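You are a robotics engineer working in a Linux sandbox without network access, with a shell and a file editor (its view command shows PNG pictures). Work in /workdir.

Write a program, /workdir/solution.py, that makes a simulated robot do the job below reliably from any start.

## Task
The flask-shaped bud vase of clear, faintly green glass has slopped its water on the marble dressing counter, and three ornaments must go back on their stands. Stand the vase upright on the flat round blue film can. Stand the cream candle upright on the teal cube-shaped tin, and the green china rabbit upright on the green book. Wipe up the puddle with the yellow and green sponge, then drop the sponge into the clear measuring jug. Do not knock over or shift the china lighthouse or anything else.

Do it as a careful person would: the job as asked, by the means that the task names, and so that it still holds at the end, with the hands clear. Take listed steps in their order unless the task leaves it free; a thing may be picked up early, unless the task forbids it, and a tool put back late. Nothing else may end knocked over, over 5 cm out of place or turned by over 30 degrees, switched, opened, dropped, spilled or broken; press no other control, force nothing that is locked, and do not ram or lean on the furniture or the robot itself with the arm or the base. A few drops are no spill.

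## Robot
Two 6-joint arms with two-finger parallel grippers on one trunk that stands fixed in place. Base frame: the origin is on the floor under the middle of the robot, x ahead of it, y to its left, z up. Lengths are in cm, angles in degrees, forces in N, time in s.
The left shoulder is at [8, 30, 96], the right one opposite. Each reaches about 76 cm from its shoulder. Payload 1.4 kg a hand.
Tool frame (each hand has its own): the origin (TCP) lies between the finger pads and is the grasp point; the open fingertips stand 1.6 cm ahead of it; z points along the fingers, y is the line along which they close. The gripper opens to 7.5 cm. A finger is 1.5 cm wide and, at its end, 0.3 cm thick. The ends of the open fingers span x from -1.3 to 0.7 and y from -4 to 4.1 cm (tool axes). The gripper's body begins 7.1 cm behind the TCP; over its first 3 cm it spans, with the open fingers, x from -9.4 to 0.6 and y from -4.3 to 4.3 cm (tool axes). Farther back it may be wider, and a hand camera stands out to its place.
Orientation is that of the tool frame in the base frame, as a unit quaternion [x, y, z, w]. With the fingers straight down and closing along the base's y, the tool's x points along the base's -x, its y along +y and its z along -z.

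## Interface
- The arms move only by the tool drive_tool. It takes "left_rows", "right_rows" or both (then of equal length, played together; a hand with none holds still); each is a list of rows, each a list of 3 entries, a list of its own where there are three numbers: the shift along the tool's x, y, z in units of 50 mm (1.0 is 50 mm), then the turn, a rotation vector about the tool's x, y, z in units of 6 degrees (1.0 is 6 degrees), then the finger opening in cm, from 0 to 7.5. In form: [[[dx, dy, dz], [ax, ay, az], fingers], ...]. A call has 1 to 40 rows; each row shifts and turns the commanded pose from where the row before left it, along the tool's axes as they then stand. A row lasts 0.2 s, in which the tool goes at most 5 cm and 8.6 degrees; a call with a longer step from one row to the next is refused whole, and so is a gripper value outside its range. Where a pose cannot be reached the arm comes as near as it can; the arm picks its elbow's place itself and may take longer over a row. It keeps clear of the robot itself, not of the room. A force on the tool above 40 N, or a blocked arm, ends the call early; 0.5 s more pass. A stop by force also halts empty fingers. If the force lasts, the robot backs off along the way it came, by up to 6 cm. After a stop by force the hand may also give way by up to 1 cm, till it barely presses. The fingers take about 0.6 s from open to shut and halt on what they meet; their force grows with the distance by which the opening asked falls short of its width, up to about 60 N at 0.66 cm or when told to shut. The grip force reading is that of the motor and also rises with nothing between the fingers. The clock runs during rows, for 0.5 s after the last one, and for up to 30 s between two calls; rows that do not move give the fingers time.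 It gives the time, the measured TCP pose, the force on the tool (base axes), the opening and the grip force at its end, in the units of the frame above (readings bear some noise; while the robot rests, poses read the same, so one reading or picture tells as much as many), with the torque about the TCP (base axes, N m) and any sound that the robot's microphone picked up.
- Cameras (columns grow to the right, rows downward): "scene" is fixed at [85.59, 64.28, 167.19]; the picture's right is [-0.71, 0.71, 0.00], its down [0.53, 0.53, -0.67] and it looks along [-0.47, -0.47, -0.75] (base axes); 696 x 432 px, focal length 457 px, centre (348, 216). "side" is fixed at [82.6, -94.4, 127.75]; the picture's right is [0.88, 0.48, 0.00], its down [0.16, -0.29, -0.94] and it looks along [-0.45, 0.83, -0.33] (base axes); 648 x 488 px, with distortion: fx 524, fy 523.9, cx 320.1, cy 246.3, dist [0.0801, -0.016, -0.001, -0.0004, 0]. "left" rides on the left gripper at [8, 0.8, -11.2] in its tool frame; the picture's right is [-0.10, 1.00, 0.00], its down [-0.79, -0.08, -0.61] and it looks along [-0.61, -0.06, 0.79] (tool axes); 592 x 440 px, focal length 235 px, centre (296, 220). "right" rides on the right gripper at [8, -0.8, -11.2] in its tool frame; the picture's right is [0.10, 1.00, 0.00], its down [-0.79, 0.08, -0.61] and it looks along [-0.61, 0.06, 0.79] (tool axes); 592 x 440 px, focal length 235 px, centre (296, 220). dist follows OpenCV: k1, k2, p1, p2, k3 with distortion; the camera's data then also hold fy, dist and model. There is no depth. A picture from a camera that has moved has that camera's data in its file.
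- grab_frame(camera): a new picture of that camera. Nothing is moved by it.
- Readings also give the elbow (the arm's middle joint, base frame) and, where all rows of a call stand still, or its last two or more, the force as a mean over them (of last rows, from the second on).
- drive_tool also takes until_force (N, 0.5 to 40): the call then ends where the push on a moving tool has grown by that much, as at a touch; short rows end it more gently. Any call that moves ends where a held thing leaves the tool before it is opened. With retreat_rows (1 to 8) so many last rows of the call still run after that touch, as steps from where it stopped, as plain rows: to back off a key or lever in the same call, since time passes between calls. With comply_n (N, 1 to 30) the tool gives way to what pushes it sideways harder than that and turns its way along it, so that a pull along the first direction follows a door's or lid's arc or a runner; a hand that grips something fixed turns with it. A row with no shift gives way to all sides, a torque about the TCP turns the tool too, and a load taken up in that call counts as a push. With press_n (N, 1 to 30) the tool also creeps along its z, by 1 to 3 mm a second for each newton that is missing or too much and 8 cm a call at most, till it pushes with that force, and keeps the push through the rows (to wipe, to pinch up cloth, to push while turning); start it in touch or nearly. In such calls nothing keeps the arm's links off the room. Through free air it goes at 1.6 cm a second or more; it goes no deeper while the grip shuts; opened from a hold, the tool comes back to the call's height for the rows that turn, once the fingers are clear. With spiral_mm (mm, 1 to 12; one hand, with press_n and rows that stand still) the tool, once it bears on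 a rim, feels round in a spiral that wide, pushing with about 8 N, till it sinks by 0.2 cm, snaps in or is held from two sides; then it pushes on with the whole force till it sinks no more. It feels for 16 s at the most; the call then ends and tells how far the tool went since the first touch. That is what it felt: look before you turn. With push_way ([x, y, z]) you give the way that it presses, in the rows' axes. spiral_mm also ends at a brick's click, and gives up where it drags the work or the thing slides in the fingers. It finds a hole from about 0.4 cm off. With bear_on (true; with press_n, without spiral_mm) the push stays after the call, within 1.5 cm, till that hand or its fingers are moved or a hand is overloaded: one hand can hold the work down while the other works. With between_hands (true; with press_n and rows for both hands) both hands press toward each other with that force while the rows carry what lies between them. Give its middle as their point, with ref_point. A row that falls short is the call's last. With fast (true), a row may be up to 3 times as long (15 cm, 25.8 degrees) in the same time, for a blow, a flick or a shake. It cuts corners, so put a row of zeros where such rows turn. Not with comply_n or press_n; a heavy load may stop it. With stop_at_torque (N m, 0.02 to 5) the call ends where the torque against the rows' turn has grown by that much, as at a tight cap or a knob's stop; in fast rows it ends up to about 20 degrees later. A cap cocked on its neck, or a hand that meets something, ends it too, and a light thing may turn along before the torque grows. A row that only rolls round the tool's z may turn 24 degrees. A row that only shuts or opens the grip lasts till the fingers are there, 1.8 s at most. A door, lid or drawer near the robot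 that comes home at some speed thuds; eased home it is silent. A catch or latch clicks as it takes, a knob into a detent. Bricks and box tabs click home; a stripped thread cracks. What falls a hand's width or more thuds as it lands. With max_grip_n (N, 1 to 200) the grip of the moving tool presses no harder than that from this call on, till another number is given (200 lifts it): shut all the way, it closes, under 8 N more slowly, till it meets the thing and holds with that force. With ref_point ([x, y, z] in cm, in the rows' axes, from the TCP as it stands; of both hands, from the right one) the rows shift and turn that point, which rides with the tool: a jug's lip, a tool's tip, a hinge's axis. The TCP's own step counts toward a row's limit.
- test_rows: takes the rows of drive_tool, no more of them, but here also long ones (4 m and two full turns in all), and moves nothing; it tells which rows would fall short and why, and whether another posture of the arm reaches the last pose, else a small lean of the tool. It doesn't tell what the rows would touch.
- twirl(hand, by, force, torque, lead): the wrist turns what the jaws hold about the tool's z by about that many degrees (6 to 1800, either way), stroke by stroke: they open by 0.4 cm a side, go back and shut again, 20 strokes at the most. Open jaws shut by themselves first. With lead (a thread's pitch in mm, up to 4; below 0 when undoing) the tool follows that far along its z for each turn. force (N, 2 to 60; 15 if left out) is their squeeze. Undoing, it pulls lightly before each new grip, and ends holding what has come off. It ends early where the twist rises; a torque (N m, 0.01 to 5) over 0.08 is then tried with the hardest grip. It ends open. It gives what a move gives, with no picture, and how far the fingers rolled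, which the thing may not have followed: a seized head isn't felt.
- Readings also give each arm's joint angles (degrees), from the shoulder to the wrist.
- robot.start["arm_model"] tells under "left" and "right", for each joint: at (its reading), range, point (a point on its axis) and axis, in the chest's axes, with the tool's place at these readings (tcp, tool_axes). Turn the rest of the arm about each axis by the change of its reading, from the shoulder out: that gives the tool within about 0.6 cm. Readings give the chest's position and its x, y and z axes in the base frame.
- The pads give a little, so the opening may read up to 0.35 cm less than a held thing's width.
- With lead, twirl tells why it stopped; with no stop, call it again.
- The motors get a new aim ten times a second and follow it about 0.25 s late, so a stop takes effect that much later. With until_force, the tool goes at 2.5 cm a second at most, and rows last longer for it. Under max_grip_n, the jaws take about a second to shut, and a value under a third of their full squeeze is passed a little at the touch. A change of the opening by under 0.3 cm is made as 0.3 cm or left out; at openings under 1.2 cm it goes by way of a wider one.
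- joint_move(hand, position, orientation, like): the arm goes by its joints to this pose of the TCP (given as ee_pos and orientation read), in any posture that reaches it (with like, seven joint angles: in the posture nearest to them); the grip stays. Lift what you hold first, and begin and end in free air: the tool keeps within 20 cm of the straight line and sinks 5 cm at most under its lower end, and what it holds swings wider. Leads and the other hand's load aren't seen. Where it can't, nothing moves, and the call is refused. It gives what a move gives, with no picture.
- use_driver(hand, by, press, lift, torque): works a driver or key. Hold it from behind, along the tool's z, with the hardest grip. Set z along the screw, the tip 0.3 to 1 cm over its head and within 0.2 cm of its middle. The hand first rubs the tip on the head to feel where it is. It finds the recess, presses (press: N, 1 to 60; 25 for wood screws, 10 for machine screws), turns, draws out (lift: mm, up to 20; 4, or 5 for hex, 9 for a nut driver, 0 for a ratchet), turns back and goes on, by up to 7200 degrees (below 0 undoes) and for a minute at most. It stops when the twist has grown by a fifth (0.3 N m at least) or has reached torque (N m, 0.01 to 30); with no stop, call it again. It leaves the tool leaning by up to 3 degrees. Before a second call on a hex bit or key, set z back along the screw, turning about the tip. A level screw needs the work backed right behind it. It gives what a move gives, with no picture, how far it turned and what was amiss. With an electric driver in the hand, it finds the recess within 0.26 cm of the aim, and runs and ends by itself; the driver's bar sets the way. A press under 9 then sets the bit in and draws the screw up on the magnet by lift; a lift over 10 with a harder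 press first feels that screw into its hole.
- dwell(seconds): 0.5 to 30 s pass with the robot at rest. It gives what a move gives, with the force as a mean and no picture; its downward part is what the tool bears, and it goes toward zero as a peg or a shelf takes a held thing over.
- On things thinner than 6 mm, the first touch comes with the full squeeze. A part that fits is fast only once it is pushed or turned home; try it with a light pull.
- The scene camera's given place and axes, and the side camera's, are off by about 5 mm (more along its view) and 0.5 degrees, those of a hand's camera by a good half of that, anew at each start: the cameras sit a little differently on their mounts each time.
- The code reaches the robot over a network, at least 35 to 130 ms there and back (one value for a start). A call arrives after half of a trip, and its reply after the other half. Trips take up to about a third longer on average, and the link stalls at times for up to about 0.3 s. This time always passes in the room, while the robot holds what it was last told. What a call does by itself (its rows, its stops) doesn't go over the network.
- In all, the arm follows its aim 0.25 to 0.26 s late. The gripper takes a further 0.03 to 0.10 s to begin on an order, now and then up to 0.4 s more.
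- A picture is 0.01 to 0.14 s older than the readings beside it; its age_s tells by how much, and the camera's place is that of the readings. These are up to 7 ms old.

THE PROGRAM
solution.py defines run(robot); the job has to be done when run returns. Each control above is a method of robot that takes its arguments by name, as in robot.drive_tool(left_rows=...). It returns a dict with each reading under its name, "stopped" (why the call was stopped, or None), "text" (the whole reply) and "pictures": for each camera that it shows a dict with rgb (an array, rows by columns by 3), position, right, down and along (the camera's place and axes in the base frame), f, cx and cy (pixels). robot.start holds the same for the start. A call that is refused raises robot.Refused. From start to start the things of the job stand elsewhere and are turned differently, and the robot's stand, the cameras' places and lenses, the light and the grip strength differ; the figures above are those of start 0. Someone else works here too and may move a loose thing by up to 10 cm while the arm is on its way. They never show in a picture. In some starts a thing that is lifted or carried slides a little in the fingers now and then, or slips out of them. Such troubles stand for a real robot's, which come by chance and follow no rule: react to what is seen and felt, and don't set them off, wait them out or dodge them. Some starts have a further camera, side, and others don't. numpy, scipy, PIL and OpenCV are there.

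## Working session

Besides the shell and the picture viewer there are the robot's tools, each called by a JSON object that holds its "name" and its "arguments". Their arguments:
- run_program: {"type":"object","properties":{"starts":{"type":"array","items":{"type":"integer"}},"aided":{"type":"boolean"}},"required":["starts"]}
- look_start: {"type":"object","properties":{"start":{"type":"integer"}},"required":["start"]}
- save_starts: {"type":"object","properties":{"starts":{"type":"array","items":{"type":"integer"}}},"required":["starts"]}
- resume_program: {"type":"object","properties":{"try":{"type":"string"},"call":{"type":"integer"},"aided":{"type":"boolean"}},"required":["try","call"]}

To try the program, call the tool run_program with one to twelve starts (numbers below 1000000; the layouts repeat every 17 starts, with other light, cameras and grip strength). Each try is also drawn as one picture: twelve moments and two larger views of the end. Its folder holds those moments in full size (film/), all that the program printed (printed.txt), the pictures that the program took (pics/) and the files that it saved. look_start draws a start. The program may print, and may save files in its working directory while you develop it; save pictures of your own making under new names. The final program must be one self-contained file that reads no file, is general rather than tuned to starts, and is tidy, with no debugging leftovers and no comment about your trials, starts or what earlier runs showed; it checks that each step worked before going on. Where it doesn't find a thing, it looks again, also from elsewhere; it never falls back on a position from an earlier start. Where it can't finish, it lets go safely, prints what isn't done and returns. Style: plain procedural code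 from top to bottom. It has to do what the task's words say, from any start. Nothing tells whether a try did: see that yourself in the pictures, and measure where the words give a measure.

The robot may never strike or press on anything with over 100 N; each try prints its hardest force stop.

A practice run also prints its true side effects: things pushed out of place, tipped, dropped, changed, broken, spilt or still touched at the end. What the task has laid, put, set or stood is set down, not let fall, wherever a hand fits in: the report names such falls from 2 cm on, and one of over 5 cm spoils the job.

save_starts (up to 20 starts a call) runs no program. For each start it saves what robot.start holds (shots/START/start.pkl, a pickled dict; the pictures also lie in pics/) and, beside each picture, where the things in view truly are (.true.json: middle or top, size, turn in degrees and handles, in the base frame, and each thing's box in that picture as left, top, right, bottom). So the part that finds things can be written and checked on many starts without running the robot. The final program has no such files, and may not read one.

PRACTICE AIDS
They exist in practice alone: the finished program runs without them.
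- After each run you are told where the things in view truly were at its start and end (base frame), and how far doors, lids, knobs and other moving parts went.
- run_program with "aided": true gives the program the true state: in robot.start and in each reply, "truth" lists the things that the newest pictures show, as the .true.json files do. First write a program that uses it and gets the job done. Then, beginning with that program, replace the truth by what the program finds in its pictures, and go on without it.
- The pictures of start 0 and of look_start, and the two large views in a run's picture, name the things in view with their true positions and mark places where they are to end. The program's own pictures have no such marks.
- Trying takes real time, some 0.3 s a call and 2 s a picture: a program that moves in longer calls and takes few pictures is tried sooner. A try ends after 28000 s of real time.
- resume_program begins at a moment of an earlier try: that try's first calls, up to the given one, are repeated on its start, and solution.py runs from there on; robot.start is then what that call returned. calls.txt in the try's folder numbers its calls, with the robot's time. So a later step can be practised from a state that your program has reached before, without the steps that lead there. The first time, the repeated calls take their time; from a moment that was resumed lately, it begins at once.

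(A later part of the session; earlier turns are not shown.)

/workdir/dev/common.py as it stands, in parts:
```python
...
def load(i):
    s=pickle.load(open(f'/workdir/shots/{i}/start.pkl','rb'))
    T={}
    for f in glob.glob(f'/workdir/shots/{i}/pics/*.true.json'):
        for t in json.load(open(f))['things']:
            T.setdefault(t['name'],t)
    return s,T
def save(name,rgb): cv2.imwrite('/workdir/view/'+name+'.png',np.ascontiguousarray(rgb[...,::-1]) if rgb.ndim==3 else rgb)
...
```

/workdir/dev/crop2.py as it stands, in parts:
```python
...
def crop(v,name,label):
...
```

View /workdir/view/ring024.png

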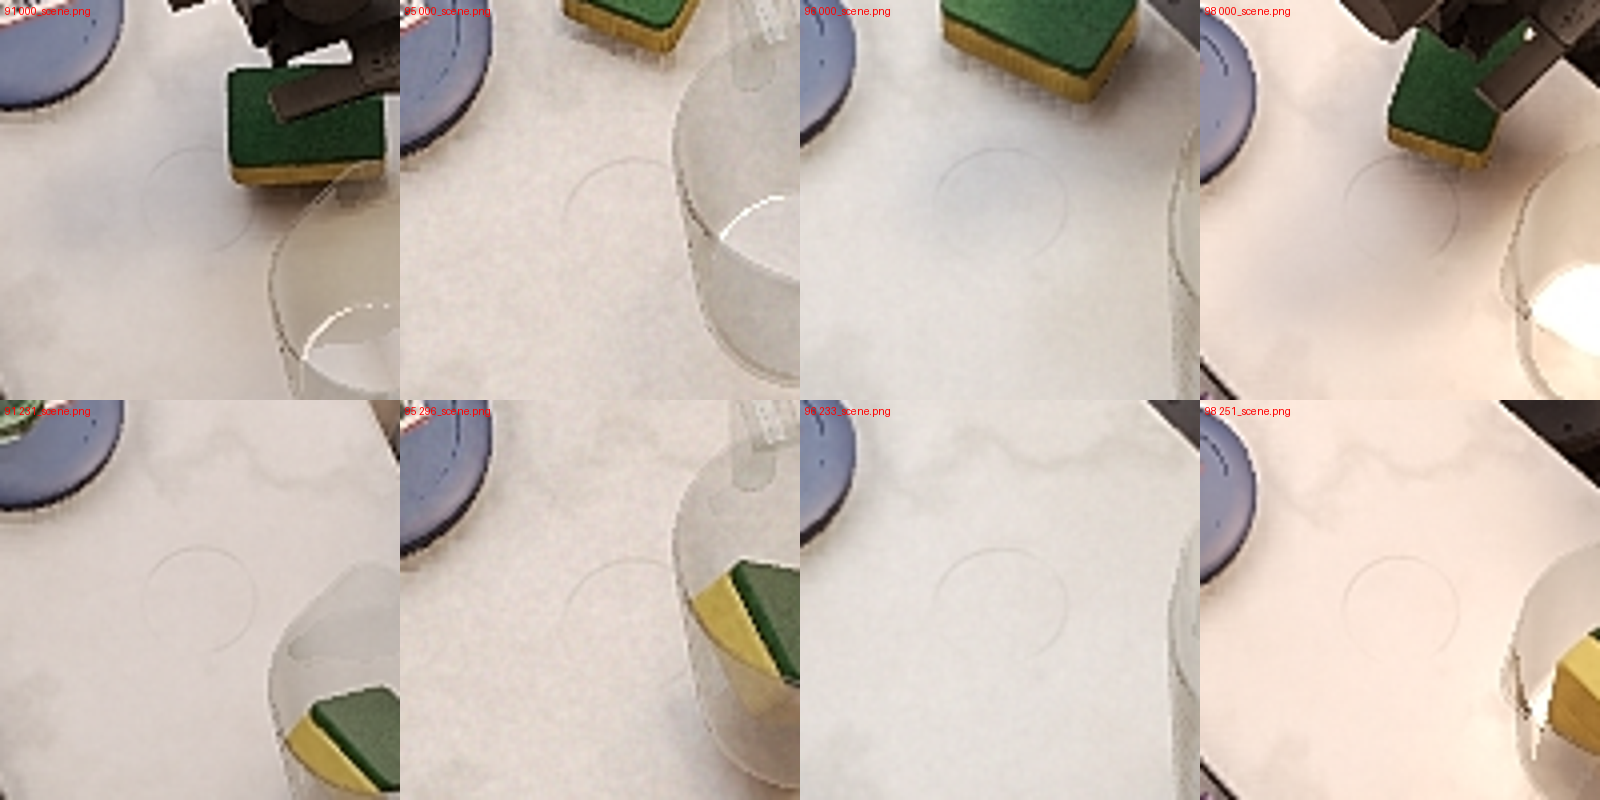

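View /workdir/runs/024_start95/film.png

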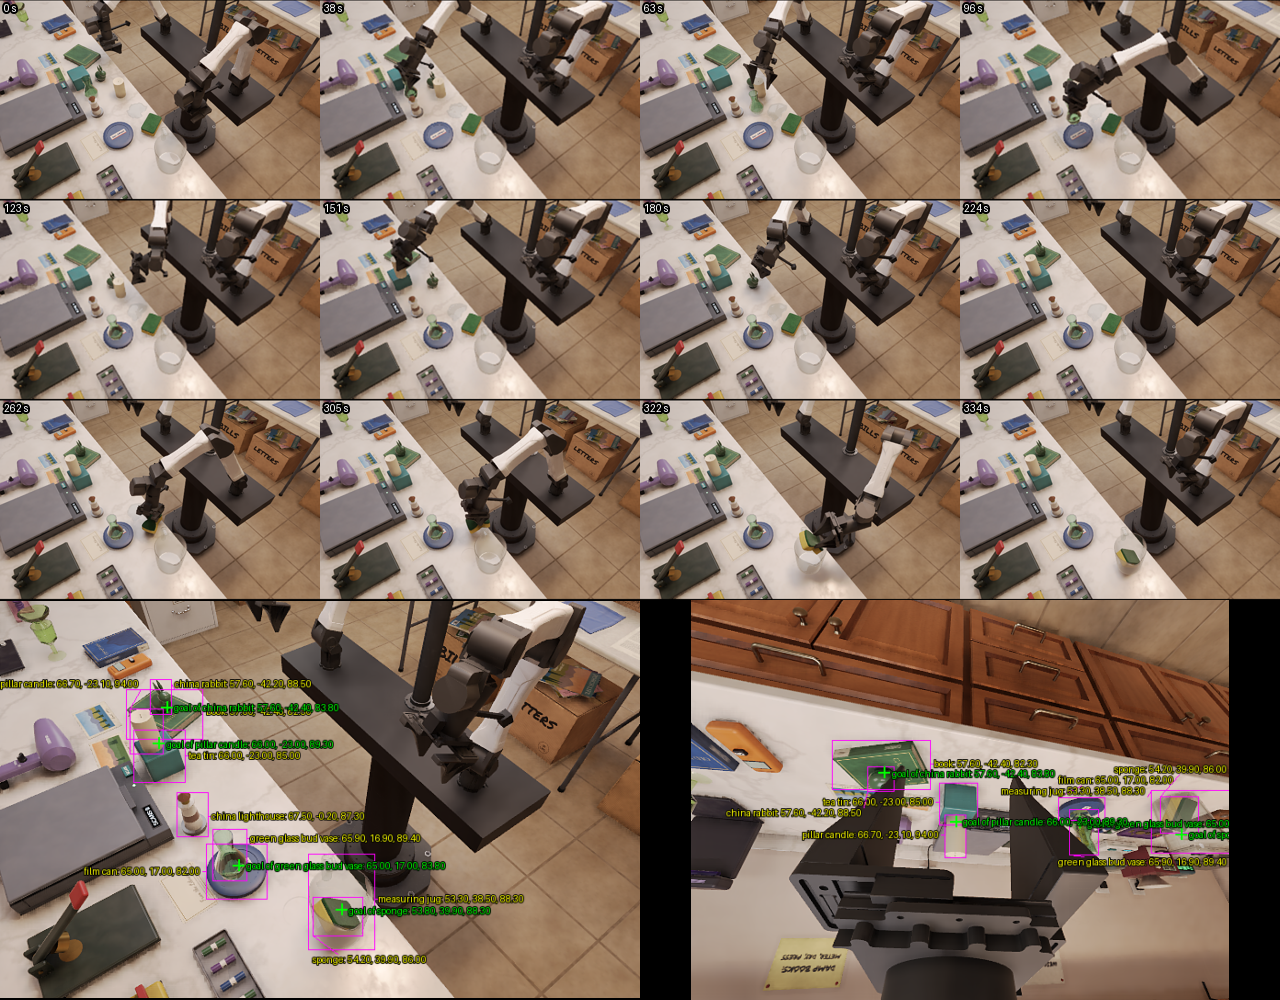

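```bash
cd /workdir && grep -v grab_frame runs/024_start95/calls.txt | cut -c1-150 | sed -n 1,130p; ls dev; sed -n 1,40p dev/summ.py
```

```text
1 2.5 s drive_tool
3 4.3 s drive_tool
6 6.6 s drive_tool
9 24.0 s drive_tool
10 24.8 s drive_tool
14 28.6 s drive_tool
17 31.0 s drive_tool
18 31.8 s drive_tool
19 32.5 s drive_tool
21 34.3 s drive_tool
22 35.1 s drive_tool
24 38.4 s drive_tool
25 39.8 s drive_tool
26 41.0 s drive_tool
27 42.0 s drive_tool
31 46.2 s drive_tool
33 47.8 s drive_tool
35 49.8 s drive_tool
37 51.0 s drive_tool
41 53.2 s drive_tool
42 54.0 s drive_tool
46 56.4 s drive_tool
47 57.2 s drive_tool
48 58.2 s drive_tool
49 59.0 s drive_tool
50 61.0 s drive_tool
51 62.8 s drive_tool
55 65.3 s drive_tool
56 70.4 s drive_tool
60 76.5 s drive_tool
64 79.3 s drive_tool
67 81.8 s drive_tool
69 83.5 s drive_tool
71 87.1 s drive_tool
72 88.5 s drive_tool
73 89.6 s drive_tool
77 94.2 s drive_tool
79 96.0 s drive_tool
81 97.6 s drive_tool
85 100.3 s drive_tool
86 101.1 s drive_tool
90 104.0 s drive_tool
91 104.8 s drive_tool
92 105.6 s drive_tool
93 106.4 s drive_tool
94 108.4 s drive_tool
95 110.2 s drive_tool
99 116.2 s drive_tool
103 123.4 s drive_tool
107 126.2 s drive_tool
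108 127.6 s drive_tool
111 130.3 s drive_tool
112 131.0 s drive_tool
113 131.8 s drive_tool
115 133.6 s drive_tool
116 134.4 s drive_tool
121 137.4 s drive_tool
122 139.9 s drive_tool
123 141.3 s drive_tool
124 142.4 s drive_tool
128 146.5 s drive_tool
130 148.1 s drive_tool
132 149.9 s drive_tool
134 151.5 s drive_tool
136 153.5 s drive_tool
140 155.9 s drive_tool
144 158.5 s drive_tool
145 159.5 s drive_tool
146 160.2 s drive_tool
147 161.1 s drive_tool
148 161.8 s drive_tool
149 162.6 s drive_tool
150 164.4 s drive_tool
151 166.2 s drive_tool
155 172.8 s drive_tool
159 179.3 s drive_tool
163 182.4 s drive_tool
164 183.8 s drive_tool
166 185.7 s drive_tool
168 187.6 s drive_tool
170 189.6 s drive_tool
171 190.4 s drive_tool
172 191.1 s drive_tool
174 192.5 s drive_tool
175 193.3 s drive_tool
176 195.5 s drive_tool
177 196.9 s drive_tool
178 197.9 s drive_tool
182 205.6 s drive_tool
183 206.4 s drive_tool
187 208.7 s drive_tool
188 209.5 s drive_tool
192 212.1 s drive_tool
193 212.8 s drive_tool
194 213.6 s drive_tool
195 214.4 s drive_tool
196 215.8 s drive_tool
197 217.8 s drive_tool
201 223.6 s drive_tool
205 228.7 s drive_tool
206 232.2 s drive_tool
211 238.0 s drive_tool
212 241.4 s drive_tool
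213 245.8 s drive_tool
217 248.5 s drive_tool
218 249.9 s drive_tool
220 251.7 s drive_tool
222 253.0 s drive_tool
223 253.8 s drive_tool
225 255.2 s drive_tool
227 256.4 s drive_tool
228 260.0 s drive_tool
229 261.6 s drive_tool
233 267.6 s drive_tool
234 268.4 s drive_tool
238 271.7 s drive_tool
239 272.7 s drive_tool
240 273.5 s drive_tool
241 274.2 s drive_tool
242 280.8 s drive_tool
243 287.6 s drive_tool
244 289.0 s drive_tool
245 290.4 s drive_tool
246 295.8 s drive_tool
247 296.6 s drive_tool
248 300.0 s drive_tool
250 304.9 s drive_tool
254 314.4 s drive_tool
258 317.7 s drive_tool
259 318.5 s drive_tool
bench
bench.py
bench_make.py
bench_show.py
build.sh
calib.py
common.py
crop.py
crop2.py
crop3.py
dump.py
e1.py
events.py
exp.py
final.py
final_v1.py
final_v2.py
fit0.py
gather.py
gather2.py
geo.py
good.pkl
held.pkl
holds.pkl
keep.pkl
kin.py
lay.py
looks
mkheld.py
mklooks.py
models.py
probe.py
raw.py
rect.py
replay.py
rp2.py
slide.pkl
slides.py
slips.py
snap.py
sol.py
sol_b.py
sol_old.py
spoil.py
stats.py
stats2.pkl
strip.py
sub.py
summ.py
t.py
t_candle.py
t_dbg.py
t_expo.py
t_face.py
t_find.py
t_left.py
t_lie.py
t_plan.py
t_pud.py
t_rect.py
t_rel.py
t_same.py
t_scene.py
t_sheet.py
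t_show.py
t_slide.py
t_slide2.py
t_slide3.py
t_survey.py
t_swing.py
t_swing2.py
t_way.py
t_wet.py
tail.py
track.py
viz.py
"""summ.py RUNPREFIX: the notable lines of each run's notes."""
import sys,glob,re
for d in sorted(glob.glob(f'/workdir/runs/{sys.argv[1]}*'),key=lambda s:int(s.split('start')[1])):
    print('==',d.split('/')[-1])
    try: L=open(d+'/notes.txt').read().split('\n')
    except FileNotFoundError: continue
    out=[]
    for l in L:
        m=re.search(r'follow (\w+) was (\S+)/(\S+) new (\S+)',l)
        if m and float(m[4])<=max(.3,float(m[2])+.2) and float(m[2])>.2: continue
        if any(w in l for w in ('FAIL','DROPPED','stopped','abort','follow','locate','water left','in jug','PLAN','puddle')) or l[:1]!='[':
            out.append(re.sub(r'\s+',' ',l).replace('heading ','h').replace('tilt ','t').replace('cost ','c').replace('stopped: stopped in ','').replace('; the commanded pose is now the measured one','')[:110])
    print(' | '.join(o for o in out if o))
```

```bash
cd /workdir && sed -n 1095,1582p solution.py
```

```text
    places = np.vstack([true_pose(hand)[:3, 3], way[:, :3, 3]])
    run = np.cumsum(np.linalg.norm(np.diff(places, axis=0), axis=1))
    legs = np.split(way, np.flatnonzero(np.diff(run // 6)) + 1) if name in TALL else [way]
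    for leg in legs[:-1]:
        if not drive(hand, leg, 2) or hand not in holding:
            return False
        if slide_of(grab([hand]), hand):
            level = place_of(name)[2]
            look_round(hand)
            lift(hand, max(level, COUNTER_Z + 3.5))
            return False
    return drive(hand, legs[-1], 2)


def travel(hand, goal):
    """Go round whatever is in the way to the goal; False if there is no way or it was held up."""
    if miss(hand, goal) > 2:
        way = find_way(hand, goal)
        if way is None or not (carry(hand, way) if hand in holding else drive(hand, way, 3.5)):
            return False
    return move(hand, goal, within=.8)


def set_fingers(hand, opening, **options):
    memory['opening'][hand] = opening
    send({hand: [[[0, 0, 0], [0, 0, 0], opening]] * 3}, **options)


def backed(pose, distance):
    return pose @ make_pose([0, 0, -distance])

# ---------------------------------------------------------------- looking about

def home_pose(hand):
    return tool_pose([26, 32 * SIDE[hand], 106], -10 * SIDE[hand], 22) @ belief[hand]


def viewing_pose(hand, y):
    """A pose high before the counter's edge, at y or as near as the hand gets, for its camera to look."""
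    y = SIDE[hand] * max(y * SIDE[hand], 6)
    return tool_pose([max(place_of('counter')[0] - 8, 24), y, 111], (y - 30 * SIDE[hand]) * 1.2, 30) @ belief[hand]


def go_home(hand):
    for _ in range(3):
        if travel(hand, home_pose(hand)):
            break
        rise(hand, 3)


def survey():
    """Raise both hands, look at the counter and find everything."""
    send({hand: rows_along(hand, [shifted(read_pose(hand), [-2, 0, 9]), home_pose(hand)], 3) for hand in SIDE})
    find_counter(grab(['scene']))
    send({hand: rows_along(hand, [viewing_pose(hand, 23 * SIDE[hand])], 3) for hand in SIDE})
    views = []
    for hand in SIDE:
        picture = robot.grab_frame(camera=hand)['pictures'][hand]
        find_mount(hand, [robot.start['pictures'][hand], picture])
        views.append(make_view(hand, picture))
    send({hand: rows_along(hand, [home_pose(hand)], 3) for hand in SIDE})
    views += grab(['scene', 'side'])
    find_all(views)
    remember(views)
    memory['puddle'] = find_puddle(views)


def unseen(names):
    return [name for name in names if name not in belief or name in memory['lost']]


def locate(*names):
    """Make sure of where these things are, if need be by looking again from other places."""
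    for left, right in ((30, -30), (10, -45), (45, -10), (20, -20)):
        if not unseen(names):
            break
        travel('left', viewing_pose('left', left))
        travel('right', viewing_pose('right', right))
        find_missing(look_round(*SIDE))
        for hand in SIDE:
            go_home(hand)
    return not unseen(names)


# ---------------------------------------------------------------- taking a thing

# Per thing: height of the grasp, least and greatest width in the grip, squeeze in N, and how
# far the hand stands back from the grasp while its fingers are still clear of the thing.
HOLD = {'vase': (9, 2.4, 4.6, 25, 7.5), 'candle': (6.5, 4.4, 5.7, 25, 7.5),
        'rabbit': (3, 3.9, 5.9, 25, 9), 'sponge': (2.5, 2.5, 6.2, 10, 3.8)}
PAD_OFFSET = .5     # the pads' middle lies this far from the TCP, to the tool's -x
PALM = 6.3          # a held thing may reach this far back between the fingers


def grasps_of(name):
    """The ways to hold the thing, as tool poses in its own frame, and a price for each."""
    headings = {'rabbit': grid([0, 180], [-24, -12, 0, 12, 24]).sum(1), 'sponge': [0, 180]}
    options = grid(headings.get(name, np.arange(0, 360, 10)), np.arange(0, 71, 7),
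                   [0, -8, 8, -16, 16] if name in headings else [0])
    poses, prices = [], []
    for heading, tilt, lean in options:
        pose = tool_pose(UP * HOLD[name][0], heading, tilt) @ make_pose([PAD_OFFSET, 0, 0], [np.radians(lean), 0, 0])
        shallow = max(0, -PALM - apply(np.linalg.inv(pose), np.vstack(SHAPES[name]))[:, 2].min())
        askew = abs((heading + 90) % 180 - 90) if name in headings else 0
        slant = tilt / 12 if name == 'sponge' else (tilt - 30) / 22
        poses.append(backed(pose, shallow))
        prices.append(2 * shallow + (lean / 9) ** 2 + (askew / 20) ** 2 + slant ** 2)
    return np.array(poses), np.array(prices)


def setting_poses(pose, spot):
    """The poses in which a thing may stand on the spot, and a price for turning it so far."""
    spins = np.arange(-90, 91, 10)
    yaw = np.arctan2(pose[1, 0], pose[0, 0])
    return np.array([make_pose(spot, UP * (yaw + np.radians(spin))) for spin in spins]), (spins / 70) ** 2


def price_at(hand, name, poses):
    """The price of the hand at these poses round the thing, backed off from it, and lifting it."""
    distance = HOLD[name][4]
    stages = [poses, backed(poses, distance / 2), backed(poses, distance + 3), shifted(poses, 4 * UP)]
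    return np.max([price(hand, stage, hand_balls(OPEN), [name]) for stage in stages], 0)


def choose_grasp(name, pose, spot, sweep=()):
    """The least price for taking the thing from the pose to the spot, with its hand and grasp.

    The hand should also be able to shift it from the spot by each step of the sweep.
    """
    grasps, own_prices = grasps_of(name)
    goals, spin_prices = setting_poses(pose, spot)
    best = (np.inf, None, None)
    for hand in SIDE:
        prices = own_prices + price_at(hand, name, pose @ grasps)
        able = np.flatnonzero(prices < IMPOSSIBLE)
        if len(able):
            ends = goals @ grasps[able, None]
            strains = [strain(joint_room(hand, shifted(ends, step))) / 2 for step in sweep]
            prices = prices[able] + (price_at(hand, name, ends) + sum(strains) + spin_prices).min(1)
            if prices.min() < best[0]:
                best = (prices.min(), hand, grasps[able[prices.argmin()]])
    return best


def close_in(hand, name, grasp):
    """Bring the open fingers round the thing, looking on the way; False if it moves or is lost."""
    planned, distance = belief[name].copy(), HOLD[name][4]
    if not travel(hand, backed(planned @ grasp, distance + 3)):
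        return False
    for k, stop in enumerate((distance, distance, distance / 2, 0, 0)):
        doubt(name, (.3, .3, 0), (0, 0, 3 if name in PERIOD else 0))
        if k == 0 or evidence(look(hand), name)[0] < .35:
            views = look_round(hand)
        if k == 0 and name == 'rabbit':
            check_facing(views, name)
        swung = np.degrees(np.linalg.norm(turn_between(planned, belief[name])))
        if name in memory['lost'] or np.linalg.norm(place_of(name) - planned[:3, 3]) > 2 or swung > 20:
            return False
        goal = backed(belief[name] @ grasp, stop)
        off = apply(np.linalg.inv(goal), true_pose(hand)[:3, 3])
        if stop < distance and abs(off[1]) > .6 and not move(hand, backed(goal, -off[2])):
            return False
        if not (move if stop < distance else line_up)(hand, goal):
            return False
    return True


def take(hand, name, grasp):
    """Grip the thing and lift it a little; False if that fails."""
    height, narrowest, widest, squeeze, _ = HOLD[name]
    if not close_in(hand, name, grasp):
        return False
    set_fingers(hand, 0, max_grip_n=squeeze)
    if not narrowest < reading[hand + '_width'] < widest:
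        return False
    seat = np.linalg.inv(true_pose(hand)) @ belief[name]
    seat[1, 3] -= apply(seat, UP * height)[1]
    holding[hand] = name, seat
    lift(hand, place_of(name)[2] + 3.5)
    return hand in holding


def withdraw(hand, name):
    """Open the fingers and draw them back from the thing."""
    if memory['opening'][hand] < OPEN:
        set_fingers(hand, OPEN)
    if name in belief and gap_to(name, true_pose(hand)[:3, 3]) < 4:
        rear = apply(np.linalg.inv(true_pose(hand)) @ belief[name], np.vstack(SHAPES[name]))[:, 2].min()
        drive(hand, [backed(true_pose(hand), np.clip(4.5 - rear, 2, HOLD[name][4] + 3))], 1.5)


# ---------------------------------------------------------------- setting it down

def holding_pose(hand, pose):
    """The hand's pose that puts the held thing in this pose."""
    return pose @ np.linalg.inv(holding[hand][1])


def bring_over(hand, where):
    """Carry the held thing to just over the spot that where() gives, which may move meanwhile."""
    name = holding[hand][0]
    for _ in range(5):
        goals, spin_prices = setting_poses(belief[name], where())
        goal = goals[np.argmin(price_at(hand, name, holding_pose(hand, goals)) + spin_prices)]
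        for height in (3, 1.5):
            pose = holding_pose(hand, shifted(goal, height * UP))
            arrived = travel(hand, pose) if height > 2 else move(hand, pose, 1, within=.5)
            if hand not in holding:
                return False
            look_round(hand)
            if not arrived or np.linalg.norm(where() - goal[:3, 3]) > 1.5:
                break
            goal[:3, 3] = where()
        else:
            if np.linalg.norm((where() - place_of(name))[:2]) > .8:
                move(hand, shifted(true_pose(hand), (where() - place_of(name)) * [1, 1, 0]), 1, within=.5)
            return hand in holding
    return False


def lower(hand, level):
    """Lower the held thing till the surface at this level bears it and the hand hardly sinks."""
    name, stalled = holding[hand][0], 0
    for _ in range(25):
        gap = place_of(name)[2] - level
        step = np.clip(gap, .6, 1.2)
        drive(hand, [shifted(true_pose(hand), -step * UP)], .6)
        new_gap = place_of(name)[2] - level
        stalled = stalled + step if gap - new_gap < step / 4 else 0
        if hand not in holding or new_gap < -.4 or stalled > (.5 if new_gap < .25 else 3):
            break


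def let_go(hand, level):
    """Set the held thing down where it is, draw back and look at it; False if it fell."""
    name = holding[hand][0]
    lower(hand, level)
    held = hand in holding
    if held:
        drive(hand, [shifted(true_pose(hand), .5 * UP)], .5)
        holding.pop(hand, None)
        put_at(name, [*place_of(name)[:2], level])
    withdraw(hand, name)
    look_round(hand)
    return held


def free_places(name):
    """Places on the front of the counter, and the room there from other things and the puddle."""
    spots = grid(np.arange(6, 20, 2) + place_of('counter')[0], np.arange(-44, 45, 2), [COUNTER_Z])
    room = [gap_to(other, spots + UP) for other in known_things() if other != name]
    if memory['puddle'] is not None:
        room.append(np.linalg.norm(spots[:, None] - counter_cells()[memory['puddle']], axis=2).min(1) + 2)
    return spots, np.min(room, 0)


def put_aside(hand):
    """Set the held thing down on the nearest free part of the counter."""
    name = holding[hand][0]
    spots, room = free_places(name)
    spot = spots[np.argmin(np.linalg.norm(spots - place_of(name), axis=1) + 5 * np.maximum(8 - room, 0))]
    bring_over(hand, lambda: spot)
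    if hand in holding:
        let_go(hand, COUNTER_Z)


# ---------------------------------------------------------------- the ornaments

def is_on_stand(name):
    stand = STAND_OF[name]
    return not unseen([name]) and stand in belief and np.linalg.norm(place_of(name) - top_of(stand)) < 2.2


def relay_spot(name, goal):
    """A free spot where one hand can leave the thing for the other, and the price of both ways."""
    spots, room = free_places(name)
    merit = np.minimum(room, 9) - .15 * np.abs(spots[:, 1]) - .1 * spots[:, 0]
    best = (np.inf, None)
    for _ in range(6):
        spot = spots[merit.argmax()]
        there = shifted(belief[name], spot - place_of(name))
        cost = (choose_grasp(name, belief[name], spot)[0] + choose_grasp(name, there, goal)[0]
                + 3 * max(0, 6.5 - room[merit.argmax()]))
        if cost < best[0]:
            best = (cost, spot)
        merit[np.linalg.norm(spots - spot, axis=1) < 4.5] = -np.inf
    return best


def stand_up(name):
    """Stand the ornament on its stand, with further tries till it has been set down and seen there."""
    stand, set_down = STAND_OF[name], False
    for _ in range(7):
        if not locate(name, stand) or set_down and is_on_stand(name):
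            return
        cost, hand, grasp = choose_grasp(name, belief[name], top_of(stand))
        relay_cost, spot = relay_spot(name, top_of(stand)) if cost > 12 else (np.inf, None)
        relay = relay_cost + 6 < cost
        if relay:
            cost, hand, grasp = choose_grasp(name, belief[name], spot)
        if cost > IMPOSSIBLE:
            return
        if take(hand, name, grasp) and bring_over(hand, lambda: spot if relay else top_of(stand)):
            set_down = let_go(hand, COUNTER_Z if relay else top_of(stand)[2]) and not relay
        elif hand in holding:
            put_aside(hand)
        withdraw(hand, name)
        go_home(hand)
        look_round(hand)


# ---------------------------------------------------------------- the sponge

def wiping_way(hand, wet):
    """Poses of the sponge that take it to and fro over the wet points, clear of all else."""
    low, high = wet.min(0), wet.max(0)
    middle, half = (low + high) / 2, (high - low) / 2
    lanes = np.linspace(-1, 1, int(half[0] / 1.7) + 1) * max(half[0] - 1.5, 0) * (half[0] >= 1.7)
    stroke = np.linspace(-1, 1, 9) * max(half[1] + .5, 4)
    wanted = np.vstack([grid([x], stroke[::(-1) ** k], [0]) for k, x in enumerate(lanes)])
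    shifts = grid(np.arange(-9, 9.1, .75), np.arange(-12, 12.1, .75), [0])
    best = (np.inf, None)
    for goal, spin_price in zip(*setting_poses(belief['sponge'], middle)):
        rim = apply(goal, grid([-4.5, -2, 2, 4.5], [-3, 0, 3], [1])) + shifts[:, None]
        room = np.min([gap_to(other, rim).min(1) for other in known_things() if other != 'sponge'], 0)
        prices = price(hand, holding_pose(hand, shifted(goal, shifts)), hand_balls(4.5))
        prices += IMPOSSIBLE * ((room < 1.2) | (middle[0] + shifts[:, 0] < place_of('counter')[0] + 4))
        chosen = (np.linalg.norm(wanted[:, None] - shifts, axis=2) + prices / 6).argmin(1)
        under = np.abs((wet[::3, None] - middle - shifts[chosen]) @ goal[:3, :2]) < [3.7, 2.2]
        cost = prices[chosen].max() + spin_price + 60 * (1 - under.all(2).any(1).mean())
        if cost < best[0]:
            best = (cost, shifted(goal, shifts[chosen]))
    return best[1] if best[0] < IMPOSSIBLE else None


def wipe(hand, wet):
    """Rub the held sponge over the wet points and back, lightly pressed down."""
    way = wiping_way(hand, wet)
    if way is None or not travel(hand, holding_pose(hand, shifted(way[0], 3 * UP))):
        return
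    look_round(hand)
    way = wiping_way(hand, wet)
    if way is None or not travel(hand, holding_pose(hand, shifted(way[0], 1.5 * UP))):
        return
    lower(hand, COUNTER_Z + .3)
    tool, start = true_pose(hand), place_of('sponge').copy()
    for poses in (way, way[::-1]):
        if hand in holding:
            level = shifted(tool, UP * (true_pose(hand) - tool)[2, 3])
            drive(hand, [shifted(level, (pose[:3, 3] - start) * [1, 1, 0]) for pose in poses], 2,
                  press_n=3, push_way=(-tool[2, :3]).tolist())
    if hand in holding:
        rise(hand, 4)


def hold_aside(hand, spot, height):
    """Carry the sponge well to the hand's own side of the spot, so that the cameras can see there."""
    steps = grid(np.arange(-2, 5, 2), SIDE[hand] * np.arange(10, 23, 2), [height])
    poses = shifted(true_pose(hand), spot + steps - place_of('sponge'))
    prices = price(hand, poses, loaded_balls(hand)) - np.abs(steps[:, 1]) / 2
    travel(hand, poses[prices.argmin()])


def wipe_dry(hand, puddle):
    """Wipe, hold the sponge aside and look, till no water shows. True once it is dry."""
    wet, middle = puddle, counter_cells()[puddle].mean(0)
    other = 'right' if hand == 'left' else 'left'
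    for height in (4, 9, 4, 9):     # the sponge's shadow may pass for water, so it shall not stay put
        wipe(hand, counter_cells()[wet])
        if hand in holding:
            hold_aside(hand, middle, height)
        if hand not in holding:
            return False
        travel(other, viewing_pose(other, middle[1] + 14 * SIDE[other]))
        views = look(other)
        go_home(other)
        left_over, shown = water_left(views + look_round(hand), puddle)
        if shown > .9:
            if left_over.sum() * CELL ** 2 < .7:
                return True
            wet = left_over
    return False


def dropping_pose(hand):
    """The hand's pose that holds the sponge end down in the mouth of the jug."""
    options = grid(np.arange(-60, 91, 10), np.arange(30, 81, 5))
    poses = np.array([tool_pose([0, 0, 0], *option) for option in options])
    corners = np.array([apply(pose @ holding[hand][1], SHAPES['sponge'][0]) for pose in poses])
    middles = corners.mean(1)
    poses[:, :3, 3] = top_of('jug') + 3 * UP - middles * [1, 1, 0]
    girth = np.linalg.norm((corners - middles[:, None])[..., :2], axis=2).max(1)
    prices = 3 * girth + sum(price(hand, shifted(poses, lift * UP), hand_balls(OPEN)) for lift in (0, 5))
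    return poses[prices.argmin()]


def drop_in_jug(hand):
    """Let the held sponge fall into the jug from its mouth."""
    for _ in range(5):
        goal = dropping_pose(hand)
        for lift in (5, 3, 0):
            jug = place_of('jug').copy()
            arrived = travel(hand, shifted(goal, 5 * UP)) if lift == 5 else move(hand, shifted(goal, lift * UP), 1, .5)
            if hand not in holding:
                return
            views = look_round(hand)
            adopt('jug', search('jug', views, belief['jug'], (1.2, 1.2), .3)[0], .3)
            if not arrived or 'jug' in memory['lost'] or np.linalg.norm(place_of('jug') - jug) > 1.5:
                break
            off = (top_of('jug') - middle_of('sponge')) * [1, 1, 0]
            goal[:2, 3] = (true_pose(hand)[:3, 3] + off)[:2]
        else:
            del holding[hand]
            put_at('sponge', place_of('jug'))
            set_fingers(hand, OPEN)
            rise(hand, 5)
            return


def is_in_jug(views):
    """Whether the sponge's colours show within the jug."""
    inside = apply(belief['jug'], np.vstack([ring(z, r, 12) for z in (2, 4, 6, 8) for r in (1, 2.5, 4)]))
    filled = weight = 0
    for view in views:
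        seen = open_mask(view, [name for name in known_things() if name not in ('jug', 'sponge')])
        colour = np.maximum(paint(view, 'sponge'), paint(view, 'vase'))
        filled += sample(colour * seen, project(view, inside[None])).mean()
        weight += sample(seen, project(view, inside[None])).mean()
    return filled / max(weight, .3) > .15


def locate_puddle():
    for left, right in ((23, -23), (8, -30), (30, -5)):
        travel('left', viewing_pose('left', left))
        travel('right', viewing_pose('right', right))
        puddle = find_puddle(look_round(*SIDE))
        if puddle is not None:
            memory['puddle'] = puddle
            break
    for hand in SIDE:
        go_home(hand)
    return memory['puddle']


def clean_up():
    """Wipe up the puddle and drop the sponge in the jug; whether each was seen to be done."""
    puddle, dry, in_jug = locate_puddle(), False, False
    for _ in range(6):
        if puddle is None or not locate('sponge', 'jug'):
            break
        cost, hand, grasp = choose_grasp('sponge', belief['sponge'], counter_cells()[puddle].mean(0),
                                         grid([-4, 4], [-6, 6], [0]))
        if cost > IMPOSSIBLE:
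            break
        if take(hand, 'sponge', grasp):
            dry = dry or wipe_dry(hand, puddle)
        if hand in holding:
            drop_in_jug(hand)
        if hand in holding:
            put_aside(hand)
        if np.linalg.norm(place_of('sponge') - place_of('jug')) > 1:
            withdraw(hand, 'sponge')
            go_home(hand)
            look_round(hand)
            continue
        go_home(hand)
        sponge = belief.pop('sponge')
        in_jug = is_in_jug(look_round(hand))
        if in_jug:
            break
        belief['sponge'] = sponge
    return dry, in_jug


def run(the_robot):
    begin(the_robot)
    survey()
    locate(*SHAPES)
    for name in 2 * list(STAND_OF):
        if not is_on_stand(name):
            stand_up(name)
    dry, in_jug = clean_up()
    for hand in SIDE:
        go_home(hand)
    look_round(*SIDE)
    undone = [f'the {name} is not seen on the {STAND_OF[name]}' for name in STAND_OF if not is_on_stand(name)]
    undone += ['the counter is not seen dry'] * (not dry) + ['the sponge is not seen in the jug'] * (not in_jug)
    print('Not done: ' + '; '.join(undone) if undone else 'All done.')
```

```bash
cd /workdir && ls runs/024_start95/pics | head -8; cat runs/024_start95/pics/000_scene.json | head -40; python3 - <<'E'
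import glob, json, numpy as np, cv2, os
def rect(f):
    c=json.load(open(f[:-4]+'.json')) if os.path.exists(f[:-4]+'.json') else None
    return c
print(rect('runs/024_start95/pics/000_scene.png'))
E
grep -n "COUNTER_Z =" solution.py; grep -n -A22 "^def project" solution.py; ls runs/024_start95/pics/*scene.png | tr '\n' ' ' | sed 's#runs/024_start95/pics/##g'
```

```text
000_left.json
000_left.png
000_right.json
000_right.png
000_scene.json
000_scene.png
000_side.json
000_side.png
{"position": [77.92, 68.04, 170.09], "right": [-0.8265, 0.5629, 0.0], "down": [0.4419, 0.6489, -0.6194], "along": [-0.3487, -0.512, -0.785], "f": 483.7, "cx": 348.0, "cy": 216.0, "age_s": 0.103}{'position': [77.92, 68.04, 170.09], 'right': [-0.8265, 0.5629, 0.0], 'down': [0.4419, 0.6489, -0.6194], 'along': [-0.3487, -0.512, -0.785], 'f': 483.7, 'cx': 348.0, 'cy': 216.0, 'age_s': 0.103}
84:COUNTER_Z = 81.0
210:def project(view, points):
211-    local = (points - view['eye'][:3, 3]) @ view['eye'][:3, :3]
212-    depth = np.maximum(local[..., 2], .01)
213-    x, y = local[..., 0] / depth, local[..., 1] / depth
214-    if 'dist' in view:
215-        k1, k2, p1, p2, k3 = view['dist']
216-        r2 = np.minimum(x * x + y * y, 1.5)
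217-        gain = 1 + r2 * (k1 + r2 * (k2 + r2 * k3))
218-        x, y = (x * gain + 2 * p1 * x * y + p2 * (r2 + 2 * x * x),
219-                y * gain + 2 * p2 * x * y + p1 * (r2 + 2 * y * y))
220-    return np.stack([view['cx'] + view['f'] * x, view['cy'] + view.get('fy', view['f']) * y], -1)
221-
222-
223-def depth_of(view, points):
224-    return (points - view['eye'][:3, 3]) @ view['eye'][:3, 2]
225-
226-
227-def sample(image, pixels, outside=0):
228-    """The image at an array of pixels, which has two leading axes."""
229-    at = (np.clip(pixels, -9, 9999) - .5).astype(np.float32)
230-    return cv2.remap(image, at[..., 0], at[..., 1], cv2.INTER_LINEAR,
231-                     borderMode=cv2.BORDER_CONSTANT, borderValue=outside)
232-
000_scene.png 002_scene.png 007_scene.png 013_scene.png 032_scene.png 043_scene.png 048_scene.png 058_scene.png 064_scene.png 069_scene.png 084_scene.png 093_scene.png 098_scene.png 108_scene.png 112_scene.png 117_scene.png 132_scene.png 140_scene.png 153_scene.png 157_scene.png 169_scene.png 173_scene.png 177_scene.png 197_scene.png 202_scene.png 207_scene.png 216_scene.png 220_scene.png 226_scene.png 233_scene.png 250_scene.png 255_scene.png 273_scene.png 277_scene.png 282_scene.png 286_scene.png 292_scene.png 296_scene.png 
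```

```bash
cd /workdir && python3 - <<'E'
import glob, json, numpy as np, cv2
def rect(f):
    c=json.load(open(f[:-4]+'.json'))
    im=cv2.imread(f)
    xs=np.arange(30,66,1/5.5); ys=np.arange(-28,40,1/5.5)
    X,Y=np.meshgrid(xs,ys,indexing='ij')
    P=np.stack([X,Y,np.full_like(X,81.)],-1)-np.array(c['position'])
    z=P@np.array(c['along'])
    u=c['cx']+c['f']*(P@np.array(c['right']))/z-.5
    v=c['cy']+c['f']*(P@np.array(c['down']))/z-.5
    r=cv2.remap(im,u.astype('f4'),v.astype('f4'),cv2.INTER_CUBIC).astype('f4')
    m=np.percentile(r.reshape(-1,3),70,axis=0)
    return np.clip((r/m-1)*520+190,0,255).astype('u1')
rows=[]
for s in range(91,103):
    fs=sorted(glob.glob(f'runs/024_start{s}/pics/*_scene.png'))
    a,b=rect(fs[2]),rect(fs[-1])
    cv2.putText(a,f'{s} before',(3,14),0,.5,(0,0,255),1);cv2.putText(b,f'{s} after',(3,14),0,.5,(0,0,255),1)
    rows.append(np.hstack([a,b]))
cv2.imwrite('view/pud024.png',np.vstack([np.hstack(rows[i:i+2]) for i in range(0,12,2)]))
from PIL import Image
M=Image.new('RGB',(1600,385))
for i,n in enumerate(['043','058','064','108']):
    M.paste(Image.open(f'runs/024_start95/pics/{n}_scene.png').convert('RGB').crop((100,40,500,425)),(400*i,0))
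M.save('view/v95.png')
E
```

```text
(no output)
```

View /workdir/view/pud024.png

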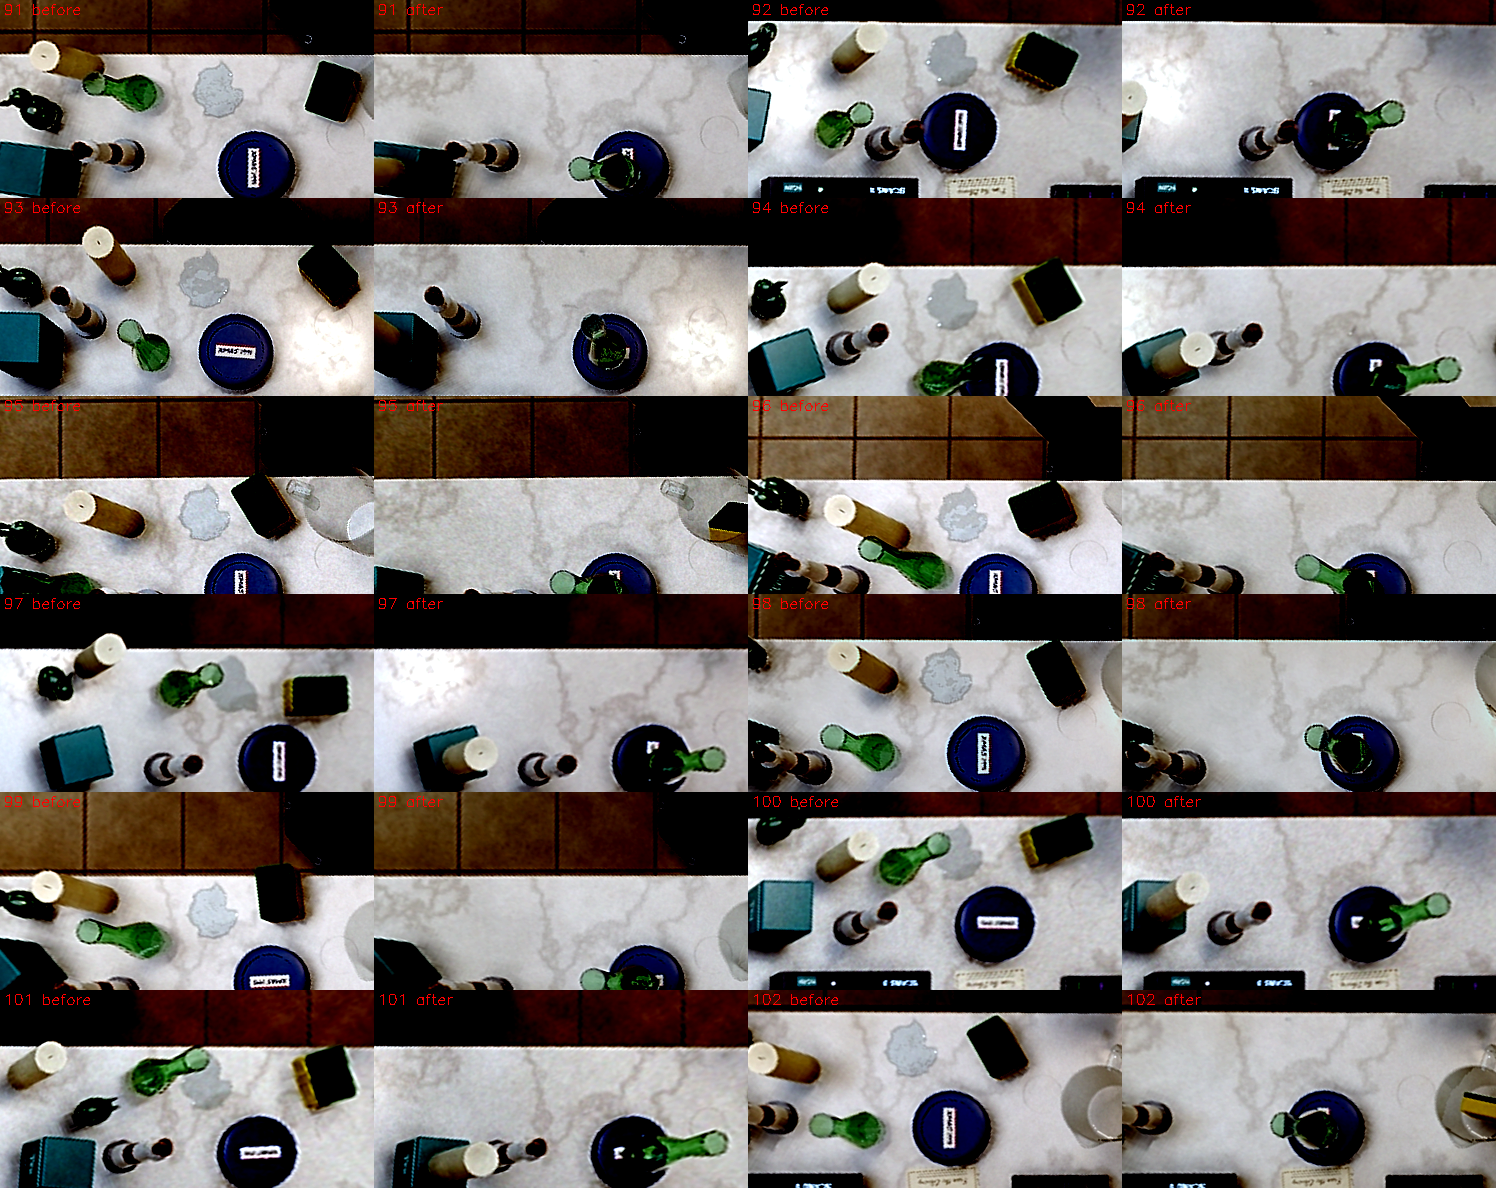

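View /workdir/view/v95.png

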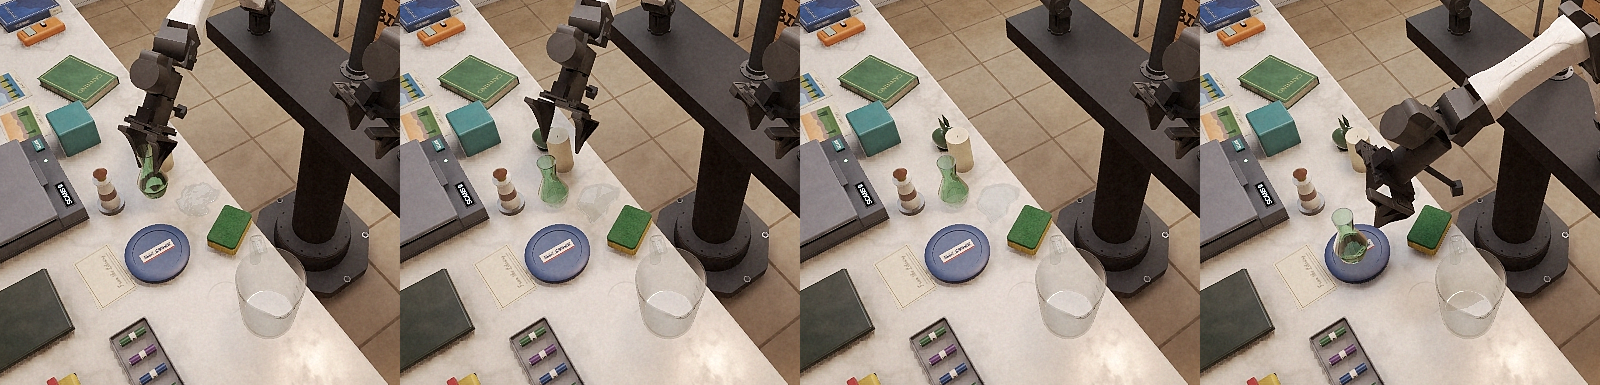

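```bash
cd /workdir && python3 - <<'E'
import glob, json, numpy as np, cv2
def rect(f,x0,y0):
    c=json.load(open(f[:-4]+'.json'))
    im=cv2.imread(f)
    xs=np.arange(x0-9,x0+9,1/20); ys=np.arange(y0-9,y0+9,1/20)
    X,Y=np.meshgrid(xs,ys,indexing='ij')
    P=np.stack([X,Y,np.full_like(X,81.)],-1)-np.array(c['position'])
    z=P@np.array(c['along'])
    u=c['cx']+c['f']*(P@np.array(c['right']))/z-.5
    v=c['cy']+c['f']*(P@np.array(c['down']))/z-.5
    r=cv2.remap(im,u.astype('f4'),v.astype('f4'),cv2.INTER_CUBIC).astype('f4')
    m=np.percentile(r.reshape(-1,3),70,axis=0)+1e-3
    r=np.clip((r/m-1)*420+190,0,255).astype('u1')
    cv2.putText(r,f.split('/')[1][4:]+' '+f.split('/')[-1],(3,14),0,.5,(0,0,255),1)
    cv2.line(r,(10,345),(30,345),(0,0,255),2);cv2.putText(r,'1 cm',(34,350),0,.45,(0,0,255),1)
    return r
rows=[]
for s,(x0,y0) in {92:(41,9),94:(49,9)}.items():
    fs=sorted(glob.glob(f'runs/024_start{s}/pics/*_scene.png'))
    fr=sorted(glob.glob(f'runs/024_start{s}/pics/*_right.png'))
    rows.append(np.hstack([rect(f,x0,y0) for f in (fs[2],fs[-1],fr[-2],fr[-1])]))
cv2.imwrite('view/speck.png',np.vstack(rows))
E
cmp solution.py runs/024_start102/solution.py && echo "same as tried"
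```

```text
same as tried
```

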